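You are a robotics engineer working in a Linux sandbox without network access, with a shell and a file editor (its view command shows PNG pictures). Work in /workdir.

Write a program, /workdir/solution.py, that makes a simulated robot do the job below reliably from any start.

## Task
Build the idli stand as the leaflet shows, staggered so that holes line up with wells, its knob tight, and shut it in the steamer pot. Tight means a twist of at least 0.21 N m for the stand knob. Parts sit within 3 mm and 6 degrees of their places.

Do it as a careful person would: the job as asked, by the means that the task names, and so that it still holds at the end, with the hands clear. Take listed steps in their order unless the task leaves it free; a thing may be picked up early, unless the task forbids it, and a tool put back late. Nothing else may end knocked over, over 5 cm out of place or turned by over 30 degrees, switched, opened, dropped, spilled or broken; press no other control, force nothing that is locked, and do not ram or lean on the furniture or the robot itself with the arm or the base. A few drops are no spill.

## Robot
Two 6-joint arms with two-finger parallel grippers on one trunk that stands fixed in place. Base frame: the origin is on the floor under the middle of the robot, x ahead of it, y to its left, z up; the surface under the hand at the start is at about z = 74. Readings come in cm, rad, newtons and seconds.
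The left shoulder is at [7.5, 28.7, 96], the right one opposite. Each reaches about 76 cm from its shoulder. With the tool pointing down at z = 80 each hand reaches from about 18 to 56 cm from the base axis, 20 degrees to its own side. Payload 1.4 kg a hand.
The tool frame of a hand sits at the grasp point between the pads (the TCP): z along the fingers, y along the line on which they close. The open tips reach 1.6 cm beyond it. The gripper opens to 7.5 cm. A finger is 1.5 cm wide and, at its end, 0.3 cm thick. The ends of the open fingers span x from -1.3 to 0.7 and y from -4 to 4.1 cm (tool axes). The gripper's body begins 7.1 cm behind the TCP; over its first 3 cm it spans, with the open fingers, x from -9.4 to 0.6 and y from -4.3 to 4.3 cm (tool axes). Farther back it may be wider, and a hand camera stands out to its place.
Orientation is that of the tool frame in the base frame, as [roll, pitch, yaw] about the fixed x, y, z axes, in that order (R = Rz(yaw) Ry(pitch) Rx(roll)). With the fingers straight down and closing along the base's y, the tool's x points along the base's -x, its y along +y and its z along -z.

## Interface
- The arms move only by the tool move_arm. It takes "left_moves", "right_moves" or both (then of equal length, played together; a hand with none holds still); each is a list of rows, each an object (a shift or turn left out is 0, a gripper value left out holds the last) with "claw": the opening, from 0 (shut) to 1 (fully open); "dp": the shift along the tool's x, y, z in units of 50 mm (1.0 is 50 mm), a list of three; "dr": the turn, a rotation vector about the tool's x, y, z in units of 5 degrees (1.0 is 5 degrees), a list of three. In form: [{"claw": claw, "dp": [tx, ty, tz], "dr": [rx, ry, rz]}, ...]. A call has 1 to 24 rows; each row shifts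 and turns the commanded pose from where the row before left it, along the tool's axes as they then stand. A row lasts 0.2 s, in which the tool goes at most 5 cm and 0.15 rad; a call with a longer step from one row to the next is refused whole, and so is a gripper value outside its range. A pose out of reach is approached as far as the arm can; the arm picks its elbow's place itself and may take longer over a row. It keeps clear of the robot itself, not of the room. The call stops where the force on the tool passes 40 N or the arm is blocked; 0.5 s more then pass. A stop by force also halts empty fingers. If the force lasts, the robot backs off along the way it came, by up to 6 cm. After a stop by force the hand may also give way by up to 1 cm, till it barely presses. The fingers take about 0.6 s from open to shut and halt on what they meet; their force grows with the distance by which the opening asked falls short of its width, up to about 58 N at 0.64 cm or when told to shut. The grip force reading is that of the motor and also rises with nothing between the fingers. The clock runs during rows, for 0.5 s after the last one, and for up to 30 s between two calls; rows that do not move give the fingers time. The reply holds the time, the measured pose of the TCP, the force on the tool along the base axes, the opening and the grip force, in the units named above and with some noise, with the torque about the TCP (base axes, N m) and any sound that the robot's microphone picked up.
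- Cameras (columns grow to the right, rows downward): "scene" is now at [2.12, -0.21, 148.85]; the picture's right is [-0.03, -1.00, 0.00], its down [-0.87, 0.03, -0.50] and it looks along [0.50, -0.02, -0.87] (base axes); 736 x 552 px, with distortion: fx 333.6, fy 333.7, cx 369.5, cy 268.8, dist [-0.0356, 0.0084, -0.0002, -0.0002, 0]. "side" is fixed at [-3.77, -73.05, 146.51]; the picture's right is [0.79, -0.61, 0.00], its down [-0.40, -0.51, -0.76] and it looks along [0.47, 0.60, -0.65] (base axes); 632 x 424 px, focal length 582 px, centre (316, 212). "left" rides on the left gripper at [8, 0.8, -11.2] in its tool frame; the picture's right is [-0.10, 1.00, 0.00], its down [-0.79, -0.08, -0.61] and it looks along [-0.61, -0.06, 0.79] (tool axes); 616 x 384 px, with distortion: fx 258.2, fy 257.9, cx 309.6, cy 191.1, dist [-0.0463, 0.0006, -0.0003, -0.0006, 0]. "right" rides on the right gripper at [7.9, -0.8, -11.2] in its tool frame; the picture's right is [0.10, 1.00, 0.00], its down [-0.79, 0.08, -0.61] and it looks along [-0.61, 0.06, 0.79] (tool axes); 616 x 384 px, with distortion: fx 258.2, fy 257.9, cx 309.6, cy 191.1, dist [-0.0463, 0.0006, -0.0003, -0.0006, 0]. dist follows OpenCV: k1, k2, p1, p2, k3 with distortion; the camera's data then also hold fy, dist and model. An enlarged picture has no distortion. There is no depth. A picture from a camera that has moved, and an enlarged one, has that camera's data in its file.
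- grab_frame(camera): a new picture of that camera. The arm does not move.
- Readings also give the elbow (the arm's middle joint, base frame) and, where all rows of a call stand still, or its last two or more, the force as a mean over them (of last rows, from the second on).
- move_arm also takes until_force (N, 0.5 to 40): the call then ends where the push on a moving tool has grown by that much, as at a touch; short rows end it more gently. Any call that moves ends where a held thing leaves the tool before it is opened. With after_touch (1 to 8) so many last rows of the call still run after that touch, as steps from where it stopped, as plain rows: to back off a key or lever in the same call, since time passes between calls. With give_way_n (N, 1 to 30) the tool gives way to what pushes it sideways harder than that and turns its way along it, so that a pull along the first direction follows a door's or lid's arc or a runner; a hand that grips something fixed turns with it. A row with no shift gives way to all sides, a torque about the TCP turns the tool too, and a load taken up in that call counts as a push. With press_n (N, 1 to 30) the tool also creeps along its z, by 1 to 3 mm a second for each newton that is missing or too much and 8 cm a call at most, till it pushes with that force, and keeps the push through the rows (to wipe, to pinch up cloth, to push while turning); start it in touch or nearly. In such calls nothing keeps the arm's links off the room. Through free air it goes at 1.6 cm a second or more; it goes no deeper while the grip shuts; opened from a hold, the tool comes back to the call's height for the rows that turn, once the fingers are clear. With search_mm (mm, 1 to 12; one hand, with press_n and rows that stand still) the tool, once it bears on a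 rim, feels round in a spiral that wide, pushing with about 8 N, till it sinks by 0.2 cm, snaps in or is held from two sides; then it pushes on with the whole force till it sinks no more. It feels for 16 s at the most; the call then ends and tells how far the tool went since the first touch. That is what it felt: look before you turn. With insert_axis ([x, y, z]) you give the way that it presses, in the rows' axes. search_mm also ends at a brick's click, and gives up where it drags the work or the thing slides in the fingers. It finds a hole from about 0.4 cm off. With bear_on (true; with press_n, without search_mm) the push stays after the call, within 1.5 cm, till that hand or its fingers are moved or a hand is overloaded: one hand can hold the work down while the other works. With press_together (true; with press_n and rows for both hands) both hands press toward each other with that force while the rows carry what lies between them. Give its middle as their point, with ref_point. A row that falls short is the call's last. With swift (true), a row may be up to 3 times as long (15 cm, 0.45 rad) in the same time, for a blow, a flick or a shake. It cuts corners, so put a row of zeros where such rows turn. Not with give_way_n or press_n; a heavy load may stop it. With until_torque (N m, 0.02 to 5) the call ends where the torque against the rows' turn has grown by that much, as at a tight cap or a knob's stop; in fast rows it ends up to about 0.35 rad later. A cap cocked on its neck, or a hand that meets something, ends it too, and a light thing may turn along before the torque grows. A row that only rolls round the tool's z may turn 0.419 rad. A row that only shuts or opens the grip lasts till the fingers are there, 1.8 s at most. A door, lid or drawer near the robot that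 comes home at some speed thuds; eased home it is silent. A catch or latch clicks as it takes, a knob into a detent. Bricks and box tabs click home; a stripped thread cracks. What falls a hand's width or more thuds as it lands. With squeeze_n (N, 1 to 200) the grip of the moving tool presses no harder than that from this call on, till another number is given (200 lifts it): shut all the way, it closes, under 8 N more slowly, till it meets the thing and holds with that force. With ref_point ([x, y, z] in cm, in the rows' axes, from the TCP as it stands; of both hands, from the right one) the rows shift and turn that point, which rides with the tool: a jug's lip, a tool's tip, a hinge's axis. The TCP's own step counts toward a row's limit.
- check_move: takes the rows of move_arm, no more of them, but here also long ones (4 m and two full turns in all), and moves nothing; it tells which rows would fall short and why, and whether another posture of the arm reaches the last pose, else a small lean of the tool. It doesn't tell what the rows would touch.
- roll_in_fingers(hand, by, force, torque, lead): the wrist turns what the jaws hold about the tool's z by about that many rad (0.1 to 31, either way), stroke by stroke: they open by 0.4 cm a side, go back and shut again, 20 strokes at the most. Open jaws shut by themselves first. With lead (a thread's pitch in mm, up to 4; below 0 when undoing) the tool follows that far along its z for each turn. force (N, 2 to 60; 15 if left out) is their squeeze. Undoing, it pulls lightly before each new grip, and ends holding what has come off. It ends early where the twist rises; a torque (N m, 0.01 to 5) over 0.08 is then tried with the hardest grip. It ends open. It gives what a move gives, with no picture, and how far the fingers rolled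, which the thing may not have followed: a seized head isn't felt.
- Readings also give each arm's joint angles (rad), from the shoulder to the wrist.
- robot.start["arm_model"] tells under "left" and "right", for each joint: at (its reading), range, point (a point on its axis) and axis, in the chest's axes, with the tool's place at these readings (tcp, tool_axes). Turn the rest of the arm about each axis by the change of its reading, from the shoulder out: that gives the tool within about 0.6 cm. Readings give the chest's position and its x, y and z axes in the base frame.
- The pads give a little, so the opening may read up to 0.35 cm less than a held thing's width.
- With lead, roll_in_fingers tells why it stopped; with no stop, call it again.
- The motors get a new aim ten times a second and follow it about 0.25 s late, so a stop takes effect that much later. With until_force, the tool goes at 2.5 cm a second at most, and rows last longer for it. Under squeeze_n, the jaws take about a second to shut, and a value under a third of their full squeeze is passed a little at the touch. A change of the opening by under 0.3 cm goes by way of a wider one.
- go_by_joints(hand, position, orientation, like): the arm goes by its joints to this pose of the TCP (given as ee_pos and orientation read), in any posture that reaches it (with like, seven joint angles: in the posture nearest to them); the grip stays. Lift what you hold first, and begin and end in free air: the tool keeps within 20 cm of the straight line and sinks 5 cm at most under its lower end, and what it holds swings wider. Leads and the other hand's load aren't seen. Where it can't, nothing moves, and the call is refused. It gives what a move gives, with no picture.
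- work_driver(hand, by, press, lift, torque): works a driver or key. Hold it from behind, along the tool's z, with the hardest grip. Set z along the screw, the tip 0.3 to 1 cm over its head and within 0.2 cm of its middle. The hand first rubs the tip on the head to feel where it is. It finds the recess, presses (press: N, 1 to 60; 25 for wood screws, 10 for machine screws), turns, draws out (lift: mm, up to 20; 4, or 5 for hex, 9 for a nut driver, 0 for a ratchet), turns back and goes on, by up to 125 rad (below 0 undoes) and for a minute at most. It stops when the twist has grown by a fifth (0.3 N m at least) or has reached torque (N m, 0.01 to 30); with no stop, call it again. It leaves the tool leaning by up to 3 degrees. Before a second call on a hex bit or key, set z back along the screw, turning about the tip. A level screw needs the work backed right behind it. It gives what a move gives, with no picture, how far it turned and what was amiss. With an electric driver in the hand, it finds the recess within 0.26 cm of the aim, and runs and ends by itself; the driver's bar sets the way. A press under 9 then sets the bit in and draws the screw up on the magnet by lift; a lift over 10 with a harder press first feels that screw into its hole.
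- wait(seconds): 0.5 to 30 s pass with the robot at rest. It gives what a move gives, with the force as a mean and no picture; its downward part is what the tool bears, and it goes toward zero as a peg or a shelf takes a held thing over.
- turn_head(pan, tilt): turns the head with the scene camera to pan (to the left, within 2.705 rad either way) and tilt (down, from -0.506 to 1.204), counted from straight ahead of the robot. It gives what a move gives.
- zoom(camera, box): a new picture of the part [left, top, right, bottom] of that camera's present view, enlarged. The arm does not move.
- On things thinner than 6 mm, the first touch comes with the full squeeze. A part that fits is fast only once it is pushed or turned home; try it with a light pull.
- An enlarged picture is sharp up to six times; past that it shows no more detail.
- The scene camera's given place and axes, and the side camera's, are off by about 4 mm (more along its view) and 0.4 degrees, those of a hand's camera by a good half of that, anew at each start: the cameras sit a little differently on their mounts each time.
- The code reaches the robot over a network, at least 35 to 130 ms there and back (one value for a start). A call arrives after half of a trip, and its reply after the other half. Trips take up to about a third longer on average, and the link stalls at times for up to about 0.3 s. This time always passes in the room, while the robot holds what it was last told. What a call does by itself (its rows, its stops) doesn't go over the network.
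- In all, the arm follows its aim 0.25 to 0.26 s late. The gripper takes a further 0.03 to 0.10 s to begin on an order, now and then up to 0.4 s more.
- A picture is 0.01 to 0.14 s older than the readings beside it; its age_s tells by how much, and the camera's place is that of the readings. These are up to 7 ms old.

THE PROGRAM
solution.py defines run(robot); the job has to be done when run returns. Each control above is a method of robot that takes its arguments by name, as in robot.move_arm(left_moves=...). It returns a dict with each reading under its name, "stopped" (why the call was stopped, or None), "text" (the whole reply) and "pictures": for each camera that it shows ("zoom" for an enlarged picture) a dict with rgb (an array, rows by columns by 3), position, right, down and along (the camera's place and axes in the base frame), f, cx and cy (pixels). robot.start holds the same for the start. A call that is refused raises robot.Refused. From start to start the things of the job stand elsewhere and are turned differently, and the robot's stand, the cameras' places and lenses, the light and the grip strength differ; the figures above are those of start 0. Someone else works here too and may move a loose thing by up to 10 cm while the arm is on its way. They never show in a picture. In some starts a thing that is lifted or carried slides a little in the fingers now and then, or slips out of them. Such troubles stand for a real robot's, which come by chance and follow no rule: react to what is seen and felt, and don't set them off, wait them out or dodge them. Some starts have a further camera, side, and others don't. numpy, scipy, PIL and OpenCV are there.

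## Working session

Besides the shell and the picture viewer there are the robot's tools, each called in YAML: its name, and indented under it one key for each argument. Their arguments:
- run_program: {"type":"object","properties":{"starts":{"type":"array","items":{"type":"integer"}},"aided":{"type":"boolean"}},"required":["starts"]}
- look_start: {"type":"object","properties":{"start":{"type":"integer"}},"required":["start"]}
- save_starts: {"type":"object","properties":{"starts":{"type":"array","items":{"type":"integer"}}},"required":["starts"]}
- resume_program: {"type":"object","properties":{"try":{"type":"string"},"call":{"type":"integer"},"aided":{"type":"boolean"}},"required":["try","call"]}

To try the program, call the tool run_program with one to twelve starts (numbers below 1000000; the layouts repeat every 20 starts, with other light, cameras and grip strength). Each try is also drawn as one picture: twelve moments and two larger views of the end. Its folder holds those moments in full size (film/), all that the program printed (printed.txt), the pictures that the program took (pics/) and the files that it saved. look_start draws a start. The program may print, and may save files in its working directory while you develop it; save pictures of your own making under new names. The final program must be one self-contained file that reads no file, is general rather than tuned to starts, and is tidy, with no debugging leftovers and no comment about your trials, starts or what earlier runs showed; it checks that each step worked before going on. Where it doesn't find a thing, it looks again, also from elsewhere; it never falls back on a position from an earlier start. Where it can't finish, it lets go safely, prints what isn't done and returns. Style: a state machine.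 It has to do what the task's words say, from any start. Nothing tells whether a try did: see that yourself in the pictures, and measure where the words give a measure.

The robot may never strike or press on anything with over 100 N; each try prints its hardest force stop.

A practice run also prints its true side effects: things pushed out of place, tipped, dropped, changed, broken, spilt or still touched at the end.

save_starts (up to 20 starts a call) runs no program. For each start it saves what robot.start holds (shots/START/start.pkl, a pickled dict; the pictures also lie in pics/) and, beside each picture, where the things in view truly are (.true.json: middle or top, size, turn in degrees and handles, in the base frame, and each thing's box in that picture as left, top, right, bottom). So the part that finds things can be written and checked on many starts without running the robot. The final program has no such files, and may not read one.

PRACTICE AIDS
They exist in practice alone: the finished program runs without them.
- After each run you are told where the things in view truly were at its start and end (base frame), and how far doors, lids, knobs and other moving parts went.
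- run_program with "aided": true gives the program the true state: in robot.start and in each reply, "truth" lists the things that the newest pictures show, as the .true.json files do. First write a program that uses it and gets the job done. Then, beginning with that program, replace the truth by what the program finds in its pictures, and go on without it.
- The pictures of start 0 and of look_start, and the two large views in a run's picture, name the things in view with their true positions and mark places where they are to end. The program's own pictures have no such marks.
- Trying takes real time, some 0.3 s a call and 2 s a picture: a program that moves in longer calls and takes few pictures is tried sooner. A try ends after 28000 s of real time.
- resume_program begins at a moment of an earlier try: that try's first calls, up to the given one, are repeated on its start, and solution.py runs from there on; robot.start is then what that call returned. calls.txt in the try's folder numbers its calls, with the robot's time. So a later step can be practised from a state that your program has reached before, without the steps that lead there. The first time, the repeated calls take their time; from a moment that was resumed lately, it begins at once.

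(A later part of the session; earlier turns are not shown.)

```bash
cd /workdir && cat src/g_job.py
```

```text
# ---------------------------------------------------------------- the job

PRESS = 24.0  # N on the knob, so that the stand's foot holds on the table
FREE_TWIST, TIGHT_TWIST, MOST_TWIST = 0.22, 0.37, 0.47  # N m as read, of which the joints' friction takes about 0.11
MOST_SETBACKS, MOST_PICKS = 7, 40
AIMS = np.array([[-0.06, 0, 0], [-0.35, 0, 0], [0.25, 0, 0], [-0.1, 0.25, 0], [-0.1, -0.25, 0]])  # beside the rod
NEAR_RIM = {STAND: Outline(0.08, [(5.41, 0.33, 0, 0, 70), (5.51, 0, 0, 0, 70)]),
            PLATE: Outline(0.08, [(7.554, 0.1, 0.09, 0, 60)]),
            POT: Outline(0.1, [(8.895, 15.44, 0.174, 0, 60), (8.895, 15.44, -0.174, 0, 60)])}


class Job:
    """The state machine. Each state is a method that does one step and returns the next state.

    begin -> calibrate -> look -> decide -> pick -> a delivery -> look ...
    The deliveries are thread, restagger, draw_near, put_in_pot, cover and set_aside. With the knob on
    the rod, decide leads to reach_knob -> screw ... -> tighten; with nothing to take, to search; with
    the pot shut, to finish.
    A Trouble in any state leads to recover, and from there to look or to give_up.
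    """

    def __init__(self, robot):
        self.robot, self.head = robot, Head(robot)
        self.arms = [Arm(robot, side) for side in ("left", "right")]
        self.uncalibrated = list(self.arms)
        self.scene = self.back = None
        self.plan = self.delivery = self.taken = self.stagger = self.stroke = None
        self.tight = self.potted = self.searched = False
        self.setbacks = self.picks = self.drawings = self.pressings = self.centrings = self.seatings = 0
        self.turns, self.lead = 0.0, np.array([0.12, 0.0, 0.0])
        self.misses, self.lifted, self.dice = [], set(), np.random.default_rng(0)

    # Getting ready.

    def begin(self):
        """Clears the head's view, levels its camera and finds how far back the work surface is free."""
        for arm in self.arms:
            self.park(arm)
        self.robot.turn_head(pan=-0.05 + (0, 0.2, -0.2)[self.setbacks % 3], tilt=1.05)
        self.head, self.uncalibrated = Head(self.robot), list(self.arms)
        self.head.look()
        scene = Scene(self.head)
        if len(scene.plates) < 3 or not scene.stand or not scene.pot:
            raise Trouble("the plates, the stand and the pot are not all to be seen")
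        self.head.correct(scene.levelling())
        self.back = max([plate.p[0] + 9 for plate in scene.plates] + [scene.pot.p[0] + 12])
        self.scene = Scene(self.head, self.back)
        return self.calibrate

    def calibrate(self):
        """Finds an arm's errors from where its camera sees the plates' holes in several postures."""
        arm, sightings = self.uncalibrated[0], []
        marks = np.vstack([plate.pose.apply(HOLES) for plate in self.scene.plates])
        for pose, middle in calibration_views(arm, self.scene):
            self.travel(arm, pose)
            view = arm.look(middle, 12)
            pivot = Pose(view.pose.p)
            moved, used = fit_spots(view, view.dark_spots(middle), pivot, pivot.local(marks),
                                    deviations(2, 2, 0.1, 0.1), 0.22 * view.focal[0], np.arange(-4, 5) * 2.5 * DEG)
            if used.sum() >= 18:
                sightings.append((arm.reading, pivot @ moved.inverse() @ view.pose))
                arm.calibrate(sightings)
        self.park(arm)
        if len(sightings) < 4 or (arm.calibrate(sightings) < 4).sum() < 4:
            raise Trouble(f"the {arm.side} hand's camera doesn't agree with the head's")
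        self.uncalibrated.remove(arm)
        return self.calibrate if self.uncalibrated else self.look

    # Finding out what is next.

    def look(self):
        for arm in self.arms:
            self.park(arm)
        before, self.scene = self.scene, Scene(self.head, self.back)
        # The table's first picture is kept, since a load hides some of it and the stack is mirrored in it.
        self.scene.overviews = before.overviews[:1] + self.scene.overviews
        if not self.carrier:
            self.scene.find_fallen()
        return self.decide

    def decide(self):
        scene = self.scene
        if self.carrier:
            return self.delivery if self.setbacks < 3 else self.set_aside
        if scene.covered and self.potted and scene.lid.pose.lean < (1.1 + 0.45 * self.seatings) * DEG:
            return self.finish
        if scene.top_knob and not self.tight:
            far = flat(scene.stand.p - self.nearest_arm(scene.stand).base) > 47.5 and self.drawings < 2
            return self.pick if far and self.prepare(*self.drawing()) else self.reach_knob
        if scene.lacks_small_parts and not self.tight and not self.searched:
            under_lid = scene.lid and LID not in self.lifted
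            return self.pick if under_lid and self.prepare(*self.clearing(scene.lid)) else self.search
        if any(self.prepare(*errand) for errand in self.errands()):
            return self.pick
        tried, self.misses = self.misses, []
        return self.decide if len(tried) > 1 else self.search

    def prepare(self, things, goal, delivery):
        self.plan, self.delivery = self.choose_grasp(things, goal), delivery
        return bool(self.plan)

    def errands(self):
        """What to take next, where to and how; after that, what would make way for it."""
        scene = self.scene
        if scene.covered:
            yield ([scene.lid], self.lid_goal(), self.cover) if self.potted else self.clearing(scene.lid)
        elif not scene.stand or not scene.pot:
            return
        elif self.tight and scene.top_plate:
            off_centre = flat(scene.stand.p - scene.pot.p)
            self.potted = off_centre < np.interp(self.centrings, (2, 4, 6, 7), (0.14, 0.2, 0.3, 1.2))
            if not self.potted:
                yield [scene.built_stand], self.pot_goal(), self.put_in_pot
                if scene.top_knob and not scene.potted and self.drawings < 4:
                    yield self.drawing()
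            elif scene.lid:
                yield [scene.lid], self.lid_goal(), self.cover
                yield self.clearing(scene.lid)
        elif self.stagger_error() > 3 * DEG:
            yield [scene.top_plate], self.stagger_goal(), self.restagger
        else:
            self.stagger = None
            yield from (self.clearing(part) for part in scene.small_parts if part.kind.feet)
            yield from self.plate_errands() if scene.top_spacer else self.small_errands()

    def plate_errands(self):
        """A plate that leans on something or crowds the stand goes first."""
        scene, goal = self.scene, self.rod_goal(PLATE)
        yield from (self.clearing(part) for part in scene.small_parts if self.shaded(part, scene.tiers + 1))
        close = [plate for plate in scene.plates if flat(plate.p - scene.stand.p) < 2 * PLATE_RADIUS + 0.5]
        yield [plate for plate in scene.free_plates if plate.pose.lean > 7 * DEG], goal, self.thread
        if len(close) < 2:
            yield [plate for plate in scene.free_plates if plate in close or not close], goal, self.thread
        if scene.plates:
            yield self.clearing(scene.stand)
        yield scene.free_plates, goal, self.thread

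    def small_errands(self):
        """A spacer that the plates would hide or crowd goes first; for a missing one, what may hide it is moved."""
        scene = self.scene
        kind = SPACER if scene.tiers < TIERS else KNOB
        goal, wanted = self.rod_goal(kind), scene.spacers if kind is SPACER else scene.small_parts
        parts = [part for part in wanted if part.kind is kind and not (
            scene.lid and flat(part.p - scene.lid.p) < LID.radius + kind.radius + 0.3)]
        yield [part for part in parts if self.shaded(part, TIERS, 1.0)], goal, self.thread
        yield parts, goal, self.thread
        yield from (self.clearing(part) for part in parts)
        hidden = not wanted and self.setbacks > 2 and STAND not in self.lifted
        if hidden or any(flat(part.p - scene.stand.p) < 22 for part in wanted):
            yield self.clearing(scene.stand)
        if scene.lid and LID not in self.lifted:
            yield self.clearing(scene.lid)

    def clearing(self, thing):
        return [thing], self.aside_goal(thing), self.set_aside

    def drawing(self):
        return [self.scene.top_knob], self.near_goal(), self.draw_near

    def stagger_error(self):
        """How far the plate last put on is turned from its place; 0 where the stand has been moved since."""
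        if not self.stagger:
            return 0.0
        top = self.scene.top_plate
        if not top or np.linalg.norm(top.p - self.stagger.p) > 1.5:
            return 0.0
        return abs(wrap(top.pose.yaw - self.stagger.yaw, PLATE_PERIOD))

    def shaded(self, part, tiers, awkward=3.0):
        """Whether a small part would be out of sight or hard to take with so many plates on the stand."""
        if flat(part.p - self.scene.stand.p) > 24:
            return False
        room = self.scene.room([part], [Thing(PLATE, Pose(self.scene.stand.p + plate_height(tiers) * UP))])
        return any(room.hides(point, self.scene.eye) for point in part.p + ring(1.2, 1.0, 4)) or not any(
            cost < awkward for cost, _, _ in grasps(part, self.arms, room))

    def search(self):
        """Looks over the table with the hands' cameras for what the head doesn't see."""
        scene, known, self.searched = self.scene, len(self.scene.things), True
        for arm in self.arms[::-1]:
            for pose in lookouts(arm, scene.room()):
                self.travel(arm, pose)
                ahead = np.r_[(pose.p + 10 * (pose.R[:, 2] - pose.R[:, 0]))[:2], TABLE]
                scene.gather(arm, [(ahead, 100)] + [(ahead + side * pose.R[:, 1], 13) for side in (-13, 13)])
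                if len(scene.things) > known:
                    self.park(arm)
                    return self.decide
            self.park(arm)
        self.setbacks += 2
        raise Trouble("the next part can't be found or reached")

    # Where things go.

    def nearest_arm(self, thing):
        return min(self.arms, key=lambda arm: flat(thing.p - arm.base))

    def rim_marks(self, thing):
        return thing.pose.apply(NEAR_RIM[thing.kind].seen_from(thing.pose.local(self.scene.eye))[0][::4])

    def rod_goal(self, kind):
        scene = self.scene
        if not scene.stand or kind is not (PLATE if scene.top_spacer else SPACER if scene.tiers < TIERS else KNOB):
            return Goal(scene.room(), [], 0)
        room, rod_top = scene.room([scene.stand]), scene.stand.p[2] + ROD_TOP
        seat = scene.stand.p + (COLLAR_TOP + scene.tiers * TIER) * UP
        if kind is SPACER:
            return Goal(room, [seat], rod_top + 2.2 - seat[2], rod_top=rod_top)
        if kind is KNOB:
            return Goal(room, [seat + THREAD_LENGTH * UP], rod_top + 1.6 - seat[2], twist=-60 * DEG)
        crowded = any(flat(thing.p - seat) < PLATE_RADIUS + thing.kind.radius + 0.5
                      for thing in scene.things if thing not in scene.stack + scene.small_parts + scene.plates)
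        seat = seat + SPACER_HEIGHT * UP
        over = np.r_[seat[:2], rod_top + WELL_DEPTH + 2.2]
        yaws = scene.top_plate and scene.top_plate.pose.yaw + STAGGER + PLATE_PERIOD * np.arange(3)
        marks = np.vstack([over + ring(5.5, 0, 16), self.rim_marks(scene.top_plate or scene.stand)])
        return Goal(room, [] if crowded else [seat], over[2] - seat[2], yaws, rod_top, marks=marks, eye=scene.eye)

    def stagger_goal(self):
        top = self.scene.top_plate
        yaw = top.pose.yaw + wrap(self.stagger.yaw - top.pose.yaw, PLATE_PERIOD)
        return Goal(self.scene.room(self.scene.stack), [top.p], 0.5, [yaw])

    def near_goal(self):
        """Places to which the stand can slide, handy for the arm that serves the pot."""
        scene = self.scene
        others = [thing for thing in scene.things if thing not in scene.stack]
        spots = scene.handy_spots(scene.built_stand, others, [self.nearest_arm(scene.pot or scene.stand)], sliding=True)
        return Goal(scene.room(scene.stack), [np.r_[spot[:2], scene.top_knob.p[2]] for spot in spots], HOVER)

    def pot_goal(self):
        pot = self.scene.pot
        if not pot:
            return Goal(self.scene.room(), [], 0)
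        point, rise = pot.p + (POT_FLOOR + KNOB_SEAT) * UP, POT_RIM - POT_FLOOR + 2.2
        marks = np.vstack([point + ring(5.5, z - HUB_HEIGHT) for z in (0, rise)] + [self.rim_marks(pot)])
        return Goal(self.scene.room(self.scene.stack), [point], rise, marks=marks, eye=self.scene.eye)

    def lid_goal(self):
        pot = self.scene.pot
        if not pot:
            return Goal(self.scene.room(), [], 0)
        point, rise = pot.p + LID_SEAT * UP, 6.0
        marks = np.vstack([point + ring(9.0, rise, 16), self.rim_marks(pot)])
        room = self.scene.room([self.scene.lid] + self.scene.stack)
        return Goal(room, [point], rise, marks=marks, eye=self.scene.eye)

    def aside_goal(self, thing, or_back=False):
        """Bare places on the table, the handiest first; a plate only goes back to where it lay."""
        scene, kind = self.scene, thing.kind
        own = scene.stack if kind in (STAND, BUILT_STAND) else [thing]
        others = [other for other in scene.things if other not in own]
        arms = [self.nearest_arm(scene.stand)] if kind.small and scene.stand else self.arms
        spots = [] if kind is PLATE else scene.handy_spots(thing, others, arms)
        vacant = all(flat(other.p - thing.p) > other.kind.radius + kind.radius - 1.5 for other in others)
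        if or_back and (vacant or self.setbacks > MOST_SETBACKS):
            spots.append(thing.p)
        return Goal(scene.room(own), spots, HOVER)

    # Taking things.

    def choose_grasp(self, things, goal):
        """The thing, arm, grasp and way there that suit both the taking and the goal best, or None."""
        scene, options, placings = self.scene, [], {}
        for thing in things if goal.points else []:
            own = scene.stack if thing.kind is BUILT_STAND or thing in scene.stack else [thing]
            rod_top = scene.stand.p[2] + ROD_TOP if thing is scene.top_plate else 0.0
            missed = [arm for arm, place in self.misses if flat(place - thing.p) < 1.5]
            arms = [arm for arm in self.arms if missed.count(arm) < 2]
            options += [(cost + self.dice.uniform(0, self.setbacks), thing, arm, grasp)
                        for cost, arm, grasp in grasps(thing, arms, scene.room(own), rod_top)]
        ranked = []
        for cost, thing, arm, grasp in sorted(options, key=lambda option: option[0]):
            load = Thing(thing.kind, grasp.inverse() @ thing.pose)
            key = (arm, round(load.pose.R[0, 2], 2)) if goal.yaws is None else len(ranked)
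            if key not in placings:
                placings[key] = goal.best(arm, load)[0]
            ranked.append((cost + placings[key], thing, arm, grasp, load))
< truncated lines 278-403 >
...(self, arm, pose, within=0.07, speed=6.0):
        arm.slide(arm.tip_for(pose), speed)
        arm.settle(within)

    def put_down(self, arm, pose):
        self.bring(arm, pose.shifted(0.7 * UP), 0.15)
        arm.way_out = arm.way_out or arm.goal.p[2] + HOVER
        arm.slide(arm.goal.shifted(-0.8 * UP), 2)
        self.let_go(arm, arm.load.kind.opening)

    def let_go(self, arm, opening):
        with contextlib.suppress(Trouble):
            arm.bear(0.0)
        arm.release(opening)
        self.withdraw(arm)

    # Watching a load.

    def track(self, arm, view):
        """Learns from a picture how the load sits in the fingers; tells whether it was seen."""
        kind = arm.load.kind
        outline = {LID: LID.outline, BUILT_STAND: PLATE.outline}.get(kind, kind.handle)
        offset = Pose(-HUB_HEIGHT * UP * (kind is BUILT_STAND))

        def fit(sigma):
            pose, share = outline.fit(view, arm.load_pose @ offset, sigma, 1.1)
            return pose @ offset.inverse(), share

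        firm = fit(deviations(0.25, 0.15, 0.01 if kind is BUILT_STAND else 0.004, 0.1))
        slid = fit(deviations(0.5, 0.5, 0.15, 0.1))
        pose, share = slid if slid[1] > firm[1] + 0.13 else firm
        if kind is LID:  # glare alters its apparent size, so the arm knows its height better than the picture
            sight = pose.p - view.pose.p
            pose = pose.shifted(sight * (arm.load_pose.p[2] - pose.p[2]) / sight[2])
        if share > 0.3:
            arm.load.pose = arm.pose.inverse() @ pose
        return share > 0.3

    def confirm(self, arm, view, thing):
        """Makes sure by its near rim, as far as the arm leaves it in sight, that a thing has not been moved."""
        in_sight = share_in_sight(arm, arm.pose, hand_balls(arm.opening), self.rim_marks(thing), self.scene.eye)
        pose, share = NEAR_RIM[thing.kind].fit(view, thing.pose, deviations(0.2, 0.01, 0.002), 0.4)
        if in_sight > 0.3 and (share < 0.5 * in_sight or flat(pose.p - thing.p) > 0.4):
            raise Trouble(f"the {'pot' if thing.kind is POT else 'stand'} is not where it was")

    def find_rod(self, arm):
        """The rod's tip, as the camera sees it that also watches the load over it.

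        A hand's camera tells its distance poorly, so that is averaged with where the head saw the stand.
        """
        scene, kind = self.scene, arm.load.kind
        known = scene.stand.p + ROD_TOP * UP
        if kind is PLATE:
            below = scene.top_plate or scene.stand
            view = self.head.look((arm.load_pose.p + below.p) / 2, 13)
            self.confirm(arm, view, below)
            self.track(arm, view)
            return known
        view = arm.look(known - 1.1 * UP, 2.4)
        outline = ROD_IN_HUB if kind is KNOB else ROD
        stand, share = outline.fit(view, scene.stand.pose, deviations(0.5, 0.5, 0.002), 1.0)
        if kind is KNOB:  # the hub is easier to find, but has play on the rod
            stand, share = ROD_TIP.fit(view, stand, deviations(0.1, 0.02, 0.002), 0.08)
        if share < 0.4:
            raise Trouble("the stand is not where it was")
        if not self.track(arm, arm.look(arm.load_pose.apply(kind.grip * UP), kind.grip + 1.2)):
            raise Trouble(f"the {kind.name} sits badly in the fingers")
        tip = stand.apply(ROD_TOP * UP)
        sight = (tip - view.pose.p) / np.linalg.norm(tip - view.pose.p)
        return tip + sight * ((known - tip) @ sight) / 2

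    def steer(self, arm, pose, within):
        """Brings the load to a pose over the pot, by what the head sees of both."""
        pot = self.scene.pot
        for _ in range(4):
            view = self.head.look((arm.load_pose.p + pot.p + POT_RIM * UP) / 2, 11 + 0.25 * (pose.p[2] - pot.p[2] - 14))
            if pose.p[2] > pot.p[2] + POT_RIM + 2:
                self.confirm(arm, view, pot)
            self.track(arm, view)
            foot = arm.load.kind.hull[:, 2].min() * UP
            if max(flat(arm.load_pose.apply(point) - pose.apply(point)) for point in (foot, 0 * UP)) < within:
                return
            self.bring(arm, pose, 0.6 * within, 4)

    # The deliveries.

    def thread(self):
        """Lowers a spacer, a plate or the knob onto the rod; where it catches on the tip, it tries beside."""
        arm = self.carrier
        kind, goal = arm.load.kind, self.rod_goal(arm.load.kind)
        end = self.carry(arm, goal)
        if not end:
            return self.set_aside
        self.stagger = Pose(goal.points[0], end.R) if kind is PLATE and self.scene.tiers else None
        ahead = rot_z(bearing(arm.goal.R[:, 1]) - np.pi / 2)
        for offset in AIMS:
            at_tip = self.line_up(arm, end.R, ahead @ offset)
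            if self.slip_on(arm, at_tip):
                break
            arm.bear(kind.weight)
            arm.slide(arm.goal.shifted((arm.way_out - arm.goal.p[2]) * UP), 6)
        else:
            raise Trouble(f"the {kind.name} doesn't go onto the rod")
        if kind is KNOB:
            arm.load, self.turns = None, 0.0
            arm.turn_about(at_tip.p, goal.twist)
        else:
            depth = self.scene.stand.p[2] + ROD_TOP - (goal.best(arm, arm.load)[2] or end).p[2]
            arm.slide(arm.tip_for(at_tip.shifted((0.1 - depth) * UP)), 5)
            if arm.lag[2] < -1.2 or flat(arm.lag) > 0.8:
                raise Trouble(f"the {kind.name} sticks on the rod")
        self.let_go(arm, kind.opening)
        self.setbacks = 0
        return self.look

    def line_up(self, arm, turn, offset):
        """Centres the load over the rod and returns its pose at the tip; the joints have play, so it looks anew."""
        for _ in range(4):
            at_tip = Pose(self.find_rod(arm) + offset, turn)
            if flat(arm.load_pose.p - at_tip.p) < 0.1:
                break
            tip = arm.tip_for(at_tip)
            arm.sink(tip, [arm.way_out - tip.p[2]])
        return at_tip

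    def slip_on(self, arm, at_tip):
        """Lowers the load over the rod's tip in steps too short to slide it off; tells whether it went on."""
        def went(depth):
            offset = arm.load_pose.p - at_tip.p
            return offset[2] < -depth and flat(offset) < 0.6

        arm.sink(arm.tip_for(at_tip), (1.2, 0.55, -0.8))
        if not went(0.35):
            return False
        if arm.load.kind is KNOB:
            arm.bear(-3.0)
            return went(0.72)
        arm.slide(arm.goal.shifted(-0.7 * UP), 4)
        return went(0.9)

    def restagger(self):
        arm = self.carrier
        error = wrap(self.stagger.yaw - arm.load_pose.yaw, PLATE_PERIOD)
        axis, arm.load = arm.load_pose.p, None
        arm.turn_about(axis, error, 4 * DEG)
        self.let_go(arm, PLATE.opening)
        return self.look

    def draw_near(self):
        """Slides the stand over the table by its knob, with a light push that keeps a loose knob on the rod."""
        arm = self.carrier
        end, knob = self.near_goal().best(arm, arm.load)[2], arm.load_pose
        self.drawings += 1
        tip, arm.load = arm.tip_for(Pose(np.r_[(end or knob).p[:2], knob.p[2]], (end or knob).R)), None
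        arm.bear(-2.0)
        arm.slide(tip, 3)
        self.let_go(arm, KNOB.opening)
        return self.look

    def put_in_pot(self):
        """Lowers the stand into the pot; the soft arm shifts as it lets go, so it aims off by the last miss."""
        arm = self.carrier
        end = self.carry(arm, self.pot_goal())
        if not end:
            return self.set_aside
        if arm.load_pose.p[2] > end.p[2] + POT_RIM:
            self.steer(arm, Pose(np.r_[end.p[:2], arm.load_pose.p[2]], end.R), 0.3)
            for height in (12, 6):
                self.bring(arm, end.shifted(height * UP), 0.2)
        else:
            end = Pose(end.p, rot_z(arm.load_pose.yaw))
        end = end.shifted(self.lead + 0.5 * UP)
        self.bring(arm, end, 0.1, 4)
        self.steer(arm, end, 0.08)
        arm.slide(arm.goal.shifted(-0.5 * UP), 1.5)
        self.centrings += 1
        arm.way_out = arm.goal.p[2] + HOVER + 1
        self.let_go(arm, BUILT_STAND.opening)
        self.setbacks = 0
        following = self.look()
        if self.scene.potted:
            self.lead[:2] += 0.8 * np.clip(self.scene.pot.p - self.scene.stand.p, -0.4, 0.4)[:2]
        return following

    def cover(self):
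        """Sets the lid on the pot; where it rests on the rim, it tries nearer and farther for the deepest place."""
        arm = self.carrier
        end = self.carry(arm, self.lid_goal())
        if not end:
            return self.set_aside
        if arm.load_pose.p[2] < end.p[2] + 3:
            end = Pose(end.p, rot_z(arm.load_pose.yaw))
        self.bring(arm, end.shifted(4.5 * UP), 0.15)
        self.steer(arm, end.shifted(4.5 * UP), 0.3)
        self.bring(arm, end.shifted(1.5 * UP), 0.08, 4)
        self.steer(arm, end.shifted(1.5 * UP), 0.08)
        over, away, tries = arm.goal, heading(bearing(end.p - self.scene.eye)), []
        for offset in (0, -0.3, 0.3, -0.6, 0.6):
            tries.append((self.set_on_pot(arm, over.shifted(offset * away)), offset))
            if tries[-1][0] < 0.12:
                self.seatings += 1
                break
        else:
            self.set_on_pot(arm, over.shifted(min(tries)[1] * away))
        self.let_go(arm, LID.opening)
        self.setbacks = 0
        return self.look

    def set_on_pot(self, arm, over):
        """Lowers the lid from a pose over the pot under a light push; tells how far above its seat it stays."""
        if arm.weight < 0:
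            arm.bear(LID.weight)
            arm.slide(over, 4)
            arm.settle(0.08)
        arm.slide(over.shifted(-1.5 * UP), 2)
        arm.bear(-1.5)
        return -arm.lag[2]

    def set_aside(self):
        arm = self.carrier
        end = self.carry(arm, self.aside_goal(self.taken, or_back=True))
        if not end:
            raise Trouble(f"there is no place for the {arm.load.kind.name}")
        self.put_down(arm, end)
        return self.look

    # The knob.

    def reach_knob(self):
        """Chooses a stroke, brings the open hand down round the knob and grips it."""
        stroke = self.stroke = Stroke.best(self.arms, self.scene)
        if not stroke:
            raise Trouble("no hand can turn the knob")
        arm = stroke.arm
        self.travel(arm, stroke.grasp(0.5).shifted(HOVER * UP), opening=stroke.OPENING)
        arm.settle(0.3, 1)
        seen = self.sight(arm, stroke.plate)
        stroke.axis = (stroke.axis + seen.p) / 2
        stroke.plate.pose = Pose(stroke.axis, rot_z(seen.yaw))
        arm.way_out = arm.goal.p[2]
        arm.slide(stroke.grasp(0.5), 5)
        self.take_knob()
        return self.screw

    def take_knob(self):
        """Swings the open hand back round the knob and grips; tells how far the top plate has turned since."""
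        stroke = self.stroke
        arm, plate = stroke.arm, stroke.plate
        back = wrap(bearing(stroke.grasp().R[:, 1]) - bearing(arm.goal.R[:, 1]) - 2.5) + 2.5
        arm.turn_about(plate.p, back)
        seen = self.sight(arm, plate)
        if flat(seen.p - plate.p) > 1.5:
            raise Trouble("the stand is not where it was")
        turned, plate.pose = wrap(seen.yaw - plate.pose.yaw, PLATE_PERIOD), Pose(plate.p, rot_z(seen.yaw))
        stroke.axis = seen.p
        arm.goal = stroke.grasp()
        arm.settle(0.25, 2)
        self.close_on(arm, KNOB, KNOB.squeeze)
        return abs(turned)

    def screw(self):
        """Turns the knob down by one stroke that also draws the stand back; once seated, the stand turns with it."""
        stroke = self.stroke
        arm = stroke.arm
        arm.weight = -3.0
        arm.turn_about((stroke.axis + stroke.plate.p) / 2, -stroke.angle, until_torque=0.5)
        blocked = arm.stopped
        self.turns += stroke.angle / (2 * np.pi)
        arm.release(stroke.OPENING)
        return self.tighten if self.take_knob() > 20 * DEG or blocked or self.turns > 7.5 else self.screw

    def tighten(self):
        """Presses the stand onto the table, so that it can't turn along, and twists the knob tight."""
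        stroke = self.stroke
        arm, enough = stroke.arm, TIGHT_TWIST - 0.02 * min(self.pressings, 2)
        self.close_on(arm, KNOB, BUILT_STAND.squeeze)
        arm.bear(-min(PRESS + 3 * self.pressings, arm.most_press(arm.goal), 30))
        twists = np.zeros(0)
        for _ in range(int(min(stroke.angle, 100 * DEG) / (8 * DEG))):
            arm.turn_about(stroke.axis, -8 * DEG, 4 * DEG)
            twists = np.append(twists, arm.torque[2])
            if twists[-1] > MOST_TWIST or (twists > enough).sum() > 2 or flat(arm.lag) > 1.5:
                break
        self.tight = twists[-1] > MOST_TWIST or (twists > enough).sum() > 1
        arm.bear(0.0)
        arm.release(stroke.OPENING)
        if self.tight:
            self.withdraw(arm)
            self.setbacks = 0
            return self.look
        self.setbacks += 1
        if self.setbacks > MOST_SETBACKS:
            raise Trouble("the knob doesn't get tight")
        self.take_knob()
        if twists.max() < FREE_TWIST:
            self.turns = min(self.turns, 6.0)
            return self.screw
        self.pressings += 1
        return self.tighten

    # Endings.

    def recover(self, trouble):
        """Frees the hands from where they are, keeping hold of a load, and looks again."""
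        print(f"Looking again: {trouble}.")
        self.setbacks += 1
        for arm in self.arms:
            if not arm.load and not arm.parked:
                with contextlib.suppress(Trouble, self.robot.Refused):
                    self.let_go(arm, np.clip(arm.opening + 1.5, KNOB.opening, FULL_OPENING))
        if self.setbacks > MOST_SETBACKS:
            return self.give_up
        return self.begin if self.uncalibrated else self.look

    def give_up(self):
        with contextlib.suppress(Trouble, self.robot.Refused):
            if self.carrier:
                self.set_aside()
        for arm in self.arms:
            with contextlib.suppress(Trouble, self.robot.Refused):
                self.park(arm)
        steps = [("stacking the spacers and plates", self.tight or self.scene and self.scene.tiers == TIERS),
                 ("tightening the knob", self.tight), ("setting the stand in the pot", self.potted),
                 ("shutting the pot", False), ("putting down what a hand holds", not self.carrier)]
        print("Not done: " + ", ".join(step for step, done in steps if not done) + ".")

    def finish(self):
        print("The stand is built, its knob is tight and it is shut in the pot.")


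def run(robot):
    job = Job(robot)
    state = job.begin
    while state:
        try:
            state = job.give_up() if job.picks > MOST_PICKS else state()
        except (Trouble, robot.Refused) as trouble:
            state = job.recover(trouble)
```

```bash
cd /workdir && ls runs/033_start240 runs/032_start223 && cat tools/runlib.py && cat tools/spy.py && cat v/lim.py
```

```text
runs/032_start223:
calls.txt
dev.pkl
film
film.png
log.txt
pics
printed.txt
solution.py

runs/033_start240:
calls.txt
film
film.png
pics
printed.txt
solution.py
exec(open('/workdir/tools/data.py').read())
import zlib,os
class Run:
    def __init__(s,name):
        s.d=f'/workdir/runs/{name}'; s.dev=pickle.loads(zlib.decompress(open(s.d+'/dev.pkl','rb').read())); s.fits=s.dev['fits']
        calls=[l.split() for l in open(s.d+'/calls.txt')]; pc=[int(c[0]) for c in calls if c[3] in('zoom','grab_frame')]
        files=sorted([f for f in os.listdir(s.d+'/pics') if f.endswith('.png') and not f.startswith('000')],key=lambda f:int(f.split('_')[0]))
        s.n=(len(pc),len(files)); s.files=dict(zip(pc[-len(files):] if s.dev['states'] and 'resumed' in name else pc,files))
    def view(s,f):
        p=s.d+'/pics/'+s.files[f['call']]; j=json.load(open(p[:-3]+'json')); j['rgb']=cv2.imread(p)[...,::-1]
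        return View(j,Pose(f['vp'],f['vR']))
    def at(s,call,tag=''): return [f for f in s.fits if f['call']==call and tag in f['tag']]
def fpose(f): return Pose(f['p'],f['R'])
def gpose(f): return Pose(f['gp'],f['gR'])
def show(run,call,k=1):
    F=run.at(call); v=run.view(F[0]); im=np.ascontiguousarray(np.clip(v.rgb,0,255).astype(np.uint8)); im=cv2.resize(im,None,fx=k,fy=k,interpolation=cv2.INTER_CUBIC); seen=set()
    for f in F:
        if f['tag'] in seen: continue
        seen.add(f['tag'])
        px=v.project(fpose(f).apply(HOLES)) if f['tag']=='holes' else eval(f['tag']).in_picture(v,fpose(f))[1]
        for x,y in px: cv2.circle(im,(int(round((x+.5)*k*8-4)),int(round((y+.5)*k*8-4))),12,(0,255,0) if len(seen)==1 else (255,0,0),-1,cv2.LINE_AA,3)
    return im[::-1,::-1] if v.pose.R[2,1]>0 else im
class ReplayHead:
    """serves the recorded head pictures of the survey that began at a call"""
    def __init__(s,run,call):
        st=run.dev['states'][call]; s.level=Pose(*st['level']); s.pics=[]; c=call+1
        while c in run.files and c<call+30:
            p=run.d+'/pics/'+run.files[c]; j=json.load(open(p[:-3]+'json')); j['rgb']=cv2.imread(p)[...,::-1]; s.pics.append(View(j,s.level@picture_pose(j))); c+=1
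        s.lens=View(run.dev['start']['pictures']['scene'],Pose(*st['lens'])); s.k=0; s.asked=0
    def look(s,point=None,radius=None):
        s.k+=1; s.asked+=1
        if s.k<=4: return s.pics[s.k-1]
        ok=[v for v in s.pics if v.pose.p[2]>140 and v.inside(v.project(point),.8*min(radius*v.scale(point),270))]
        return max(ok,key=lambda v:v.focal[0]) if ok else s.pics[0]
class Stub:
    def __init__(s,start): s.start=start
def replay(run,call):
    st=run.dev['states'][call]; job=Job(Stub(run.dev['start'])); P=lambda t:t and Pose(*t); K={k.name:k for k in (LYING_KNOB, LYING_SPACER,SPACER,PLATE,KNOB,LID,STAND,BUILT_STAND)}
    job.head=ReplayHead(run,call); job.back,job.stagger=st['back'],P(st['stagger']); vars(job).update(st['flags']); job.uncalibrated=[]
    job.delivery=st['delivery'] and getattr(job,st['delivery'],None); job.taken=st['taken'] and Thing(K[st['taken'][0]],P(st['taken'][1]))
    for a,d in zip(job.arms,st['arms']):
        vars(a).update(d); a.aim,a.goal,a.reading=P(d['aim']),P(d['goal']),P(d['reading']); a.load=d['load'] and Thing(K[d['load'][0]],P(d['load'][1])); a.allows=lambda poses:True
    job.scene=Scene(job.head,job.back); job.scene.overviews=ReplayHead(run,min(run.dev["states"])).pics[:1]+job.scene.overviews; return job


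# ======================= dev logging
import builtins, pickle
np.set_printoptions(precision=2, suppress=True, linewidth=220)
_log = open('log.txt', 'w'); _T0 = time.time(); FITS = []; STATES = {}
LIMIT = globals().get('LIMIT', 1500)
def log(*a): builtins.print(*a, file=_log, flush=True)
class Halt(BaseException): pass
class Spy:
    def __init__(s, robot, n=0):
        s.r = robot; s.start = robot.start; s.Refused = robot.Refused; s.n = n; s.t = robot.start['time']; s.truth = robot.start.get('truth') or []; s.pic = 0
    def __getattr__(s, name):
        def call(**kw):
            s.n += 1
            try: r = getattr(s.r, name)(**kw)
            except s.Refused as e: log('  REFUSED', s.n, name, e); raise
            s.t = r.get('time') or s.t
            if r.get('pictures'): s.pic = s.n
            if r.get('pictures') and 'truth' in r: s.truth = r['truth']
            extra = [l for l in r['text'].split('\n') if l and not l.startswith(('left_', 'right_', 'left joints', 'right joints', 'chest', 'head', 'time', 'stops so far'))]
            if name not in ('zoom', 'grab_frame') and (r.get('stopped') or extra) and 'every row is in reach' not in r['text']: log('  !', s.n, name, r.get('stopped'), extra)
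            if s.t > LIMIT: raise Halt
            return r
        return call
TN = {'lying spacer': 'spacer sleeve', 'spacer': 'spacer sleeve', 'plate': 'idli plate', 'knob': 'stand knob', 'lid': 'steamer lid', 'pot': 'steamer pot', 'stand': 'idli stand', 'built stand': 'stand knob'}
def err(kind, pose):
    T = [t for t in SPY.truth if t['name'] == TN.get(kind.name)]
    if not T: return ''
    f = lambda t: np.r_[t['centre'][:2], t['foot_top_z'][1] - (HUB_HEIGHT if kind is PLATE else kind.body[-1][1])]
    t = min(T, key=lambda t: np.linalg.norm(f(t) - pose.p))
    return 'ERR %s%s tilt %s' % (pose.p - f(t), ' yaw %.0f' % (wrap(pose.yaw - (t['yaw'] + 30) * DEG, PLATE_PERIOD) / DEG) if kind is PLATE else '', t.get('tilt'))
def ps(pose): return '%s yaw %.0f lean %.1f' % (pose.p, pose.yaw / DEG, pose.lean / DEG)
def st(arm, pose=None): return stance(arm, pose or arm.goal) * [1, 1 / DEG, 1, 1 / DEG, 1 / DEG]
def wrapm(cls, name, before=None, after=None):
    f = getattr(cls, name)
    def g(*a, **k):
        if before: before(*a, **k)
        r = f(*a, **k)
        if after: after(r, *a, **k)
        return r
    g.__name__ = name; setattr(cls, name, g)
VERBOSE = [False]
def keep(tag, view, guess, sigma, reach, r):
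    FITS.append(dict(tag=tag, call=getattr(view, 'call', 0), vp=view.pose.p, vR=view.pose.R, gp=guess.p, gR=guess.R, sigma=sigma, reach=reach, p=r[0].p, R=r[0].R, share=r[1]))
    if VERBOSE[0]: log('      fit', tag, 'pic', getattr(view, 'call', 0), 'moved', r[0].p - guess.p, 'lean %.1f yaw %.0f' % (r[0].lean / DEG, r[0].yaw / DEG), 'share %.2f' % r[1])
wrapm(View, '__init__', after=lambda r, v, *a: setattr(v, 'call', SPY.pic))
ONAME = {id(ROD): 'ROD', id(ROD_TIP): 'ROD_TIP', id(ROD_IN_HUB): 'ROD_IN_HUB', id(THREADED_SPACER): 'THREADED_SPACER', id(BARE_SEAT): 'BARE_SEAT'}
for _k in 'SPACER LYING_SPACER LYING_KNOB PLATE KNOB LID POT STAND'.split():
    ONAME.setdefault(id(globals()[_k].outline), _k + '.outline'); ONAME.setdefault(id(globals()[_k].handle), _k + '.handle')
    if globals()[_k] in NEAR_RIM: ONAME[id(NEAR_RIM[globals()[_k]])] = 'NEAR_RIM[%s]' % _k
wrapm(Outline, 'fit', after=lambda r, o, *a: keep(ONAME.get(id(o), '?'), *a, r))
def save_state(job):
    pp = lambda p: p and (p.p, p.R)
    STATES[SPY.n] = dict(level=pp(job.head.level), lens=pp(job.head.lens.pose), back=job.back, stagger=pp(job.stagger),
        flags={k: v for k, v in vars(job).items() if isinstance(v, (bool, int, float, np.bool_)) and k != 'back'}, taken=job.taken and (job.taken.kind.name, pp(job.taken.pose)), delivery=job.delivery and job.delivery.__name__,
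        arms=[dict(error=a.error, aim=pp(a.aim), goal=pp(a.goal), trim=a.trim, weight=a.weight, parked=a.parked, reading=pp(a.reading), opening=a.opening, load=a.load and (a.load.kind.name, pp(a.load.pose))) for a in job.arms])
def enter(name):
    def f(job, *a):
        VERBOSE[0] = name not in ('look', 'begin', 'search')
        log('== %s call %d t %.0f real %.0f cpu %.0f' % (name, SPY.n, SPY.t, time.time() - _T0, time.process_time()), *a)
        if name == 'pick': log('   ', job.plan[0].kind.name, job.plan[0].p, job.plan[1].side, st(job.plan[1], job.plan[2]), '->', job.delivery.__name__)
    return f
for _n in 'begin calibrate look search pick thread restagger draw_near put_in_pot cover set_aside reach_knob screw tighten recover give_up finish'.split(): wrapm(Job, _n, before=enter(_n))
def scene_start(sc, *a):
    if JOB[0] and not JOB[0].uncalibrated: save_state(JOB[0]); log('    state at call', SPY.n)
def scene_log(r, sc, *a):
    log('    scene tiers', sc.tiers, 'top_spacer', sc.top_spacer, 'covered', sc.covered, 'plates', len(sc.plates), 'spacers', len(sc.spacers), 'knob', bool(sc.knob))
    seen = []
    for t in [t for t in (sc.stand, sc.top_plate, sc.top_knob, sc.pot, sc.lid, sc.knob) if t] + sc.spacers + sc.plates:
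        key = (t.kind.name, *np.round(t.p * 2))
        if not any(k[0] == key[0] and np.abs(np.subtract(k[1:], key[1:])).max() <= 1 for k in LAST) or t is sc.top_plate: log('      ', t.kind.name, ps(t.pose))
        seen.append(key)
    LAST[:] = seen
LAST = []; JOB = [None]
wrapm(Scene, '__init__', before=scene_start); wrapm(Scene, 'gather', after=scene_log)
wrapm(Job, 'sight', after=lambda r, j, arm, t: log('    sight', t.kind.name, r.p, 'off', r.p - t.p, err(t.kind, r)))
wrapm(Job, 'track', after=lambda r, j, arm, v: log('    track', r, ps(arm.load_pose), err(arm.load.kind, arm.load_pose)))
wrapm(Job, 'find_rod', after=lambda r, j, arm: log('    rod', r, 'off', r - j.scene.stand.p - ROD_TOP * UP, st(arm), err(STAND, Pose(r - ROD_TOP * UP))))
wrapm(Job, 'line_up', after=lambda r, j, arm, *a: log('    lined', arm.load_pose.p - r.p))
wrapm(Job, 'slip_on', after=lambda r, j, arm, at: log('    slip_on', r, arm.load_pose.p - at.p))
wrapm(Arm, 'take_readings', after=lambda r, a, reply: setattr(a, 'force', np.array(reply[a.side + '_force'])))
wrapm(Arm, 'bear', after=lambda r, a, w: log('    bear %.1f' % w, SPY.n, lagtxt(a)))
wrapm(Arm, 'release', after=lambda r, a, w: log('    release', SPY.n, 'opening %.2f' % a.opening, lagtxt(a)))
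lagtxt = lambda a: '%s lag %s F %s T %s' % (a.pose.p, a.lag / [1, 1, 1, DEG, DEG, DEG], a.force, a.torque)
wrapm(Arm, 'settle', after=lambda r, a, *k: log('    settle', SPY.n, lagtxt(a), 'trim', a.trim[:3]))
wrapm(Arm, 'slide', after=lambda r, a, *k, **kw: log('    slide', SPY.n, lagtxt(a)))
wrapm(Arm, 'turn_about', after=lambda r, a, p, ang, *k, **kw: log('    turn %.0f' % (ang / DEG), SPY.n, lagtxt(a)))
wrapm(Arm, 'grip', after=lambda r, a, *k, **kw: log('    grip', SPY.n, 'opening %.2f' % a.opening, lagtxt(a)))
wrapm(Arm, 'calibrate', after=lambda r, a, s: log('    cal', a.side, r, a.error / np.r_[[DEG] * 6, [1] * 6, [DEG] * 7] if len(s) > 5 else ''))
def resume(job, s):
    P = lambda t: t and Pose(*t); K = {k.name: k for k in (LYING_KNOB, LYING_SPACER, SPACER, PLATE, KNOB, LID, STAND, BUILT_STAND)}
    job.head.level, job.head.lens.pose, job.back, job.stagger = P(s['level']), P(s['lens']), s['back'], P(s['stagger'])
    vars(job).update(s['flags']); job.uncalibrated = []; job.delivery = s['delivery'] and getattr(job, s['delivery']); job.taken = s['taken'] and Thing(K[s['taken'][0]], P(s['taken'][1]))
    for a, d in zip(job.arms, s['arms']):
        vars(a).update(d); a.aim, a.goal, a.reading = P(d['aim']), P(d['goal']), P(d['reading']); a.load = d['load'] and Thing(K[d['load'][0]], P(d['load'][1]))
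    Job.begin = lambda self: self.look
    job.scene = type('Before', (), dict(overviews=[]))
def made(r, job, robot):
    JOB[0] = job
    if 'RESUME' in globals(): resume(job, RESUME)
wrapm(Job, '__init__', after=made)
_run = run
def run(robot):
    global SPY
    SPY = Spy(robot, globals().get('CALL', 0))
    if 'RESUME' in globals(): SPY.start = START
    try: _run(SPY)
    except Halt: builtins.print('dev halt')
    except Exception:
        import traceback; log(traceback.format_exc()); builtins.print('CRASH', traceback.format_exc()[-400:])
    finally:
        log('END call %d t %.0f real %.0f cpu %.0f' % (SPY.n, SPY.t, time.time() - _T0, time.process_time()))
        s0 = dict(SPY.start, pictures={k: dict(p, rgb=np.zeros_like(p['rgb'])) for k, p in SPY.start['pictures'].items()})
        import zlib
        open('dev.pkl', 'wb').write(zlib.compress(pickle.dumps(dict(fits=FITS, states=STATES, start=s0))))
wrapm(Scene, 'find_fallen', after=lambda r, sc: log('    fallen?', [(t.kind.name, ps(t.pose)) for t in sc.plates + [sc.lid] if t and t.pose.lean > 5 * DEG]) if any(t and t.pose.lean > 5 * DEG for t in sc.plates + [sc.lid]) else None)
LIMIT=1700
```

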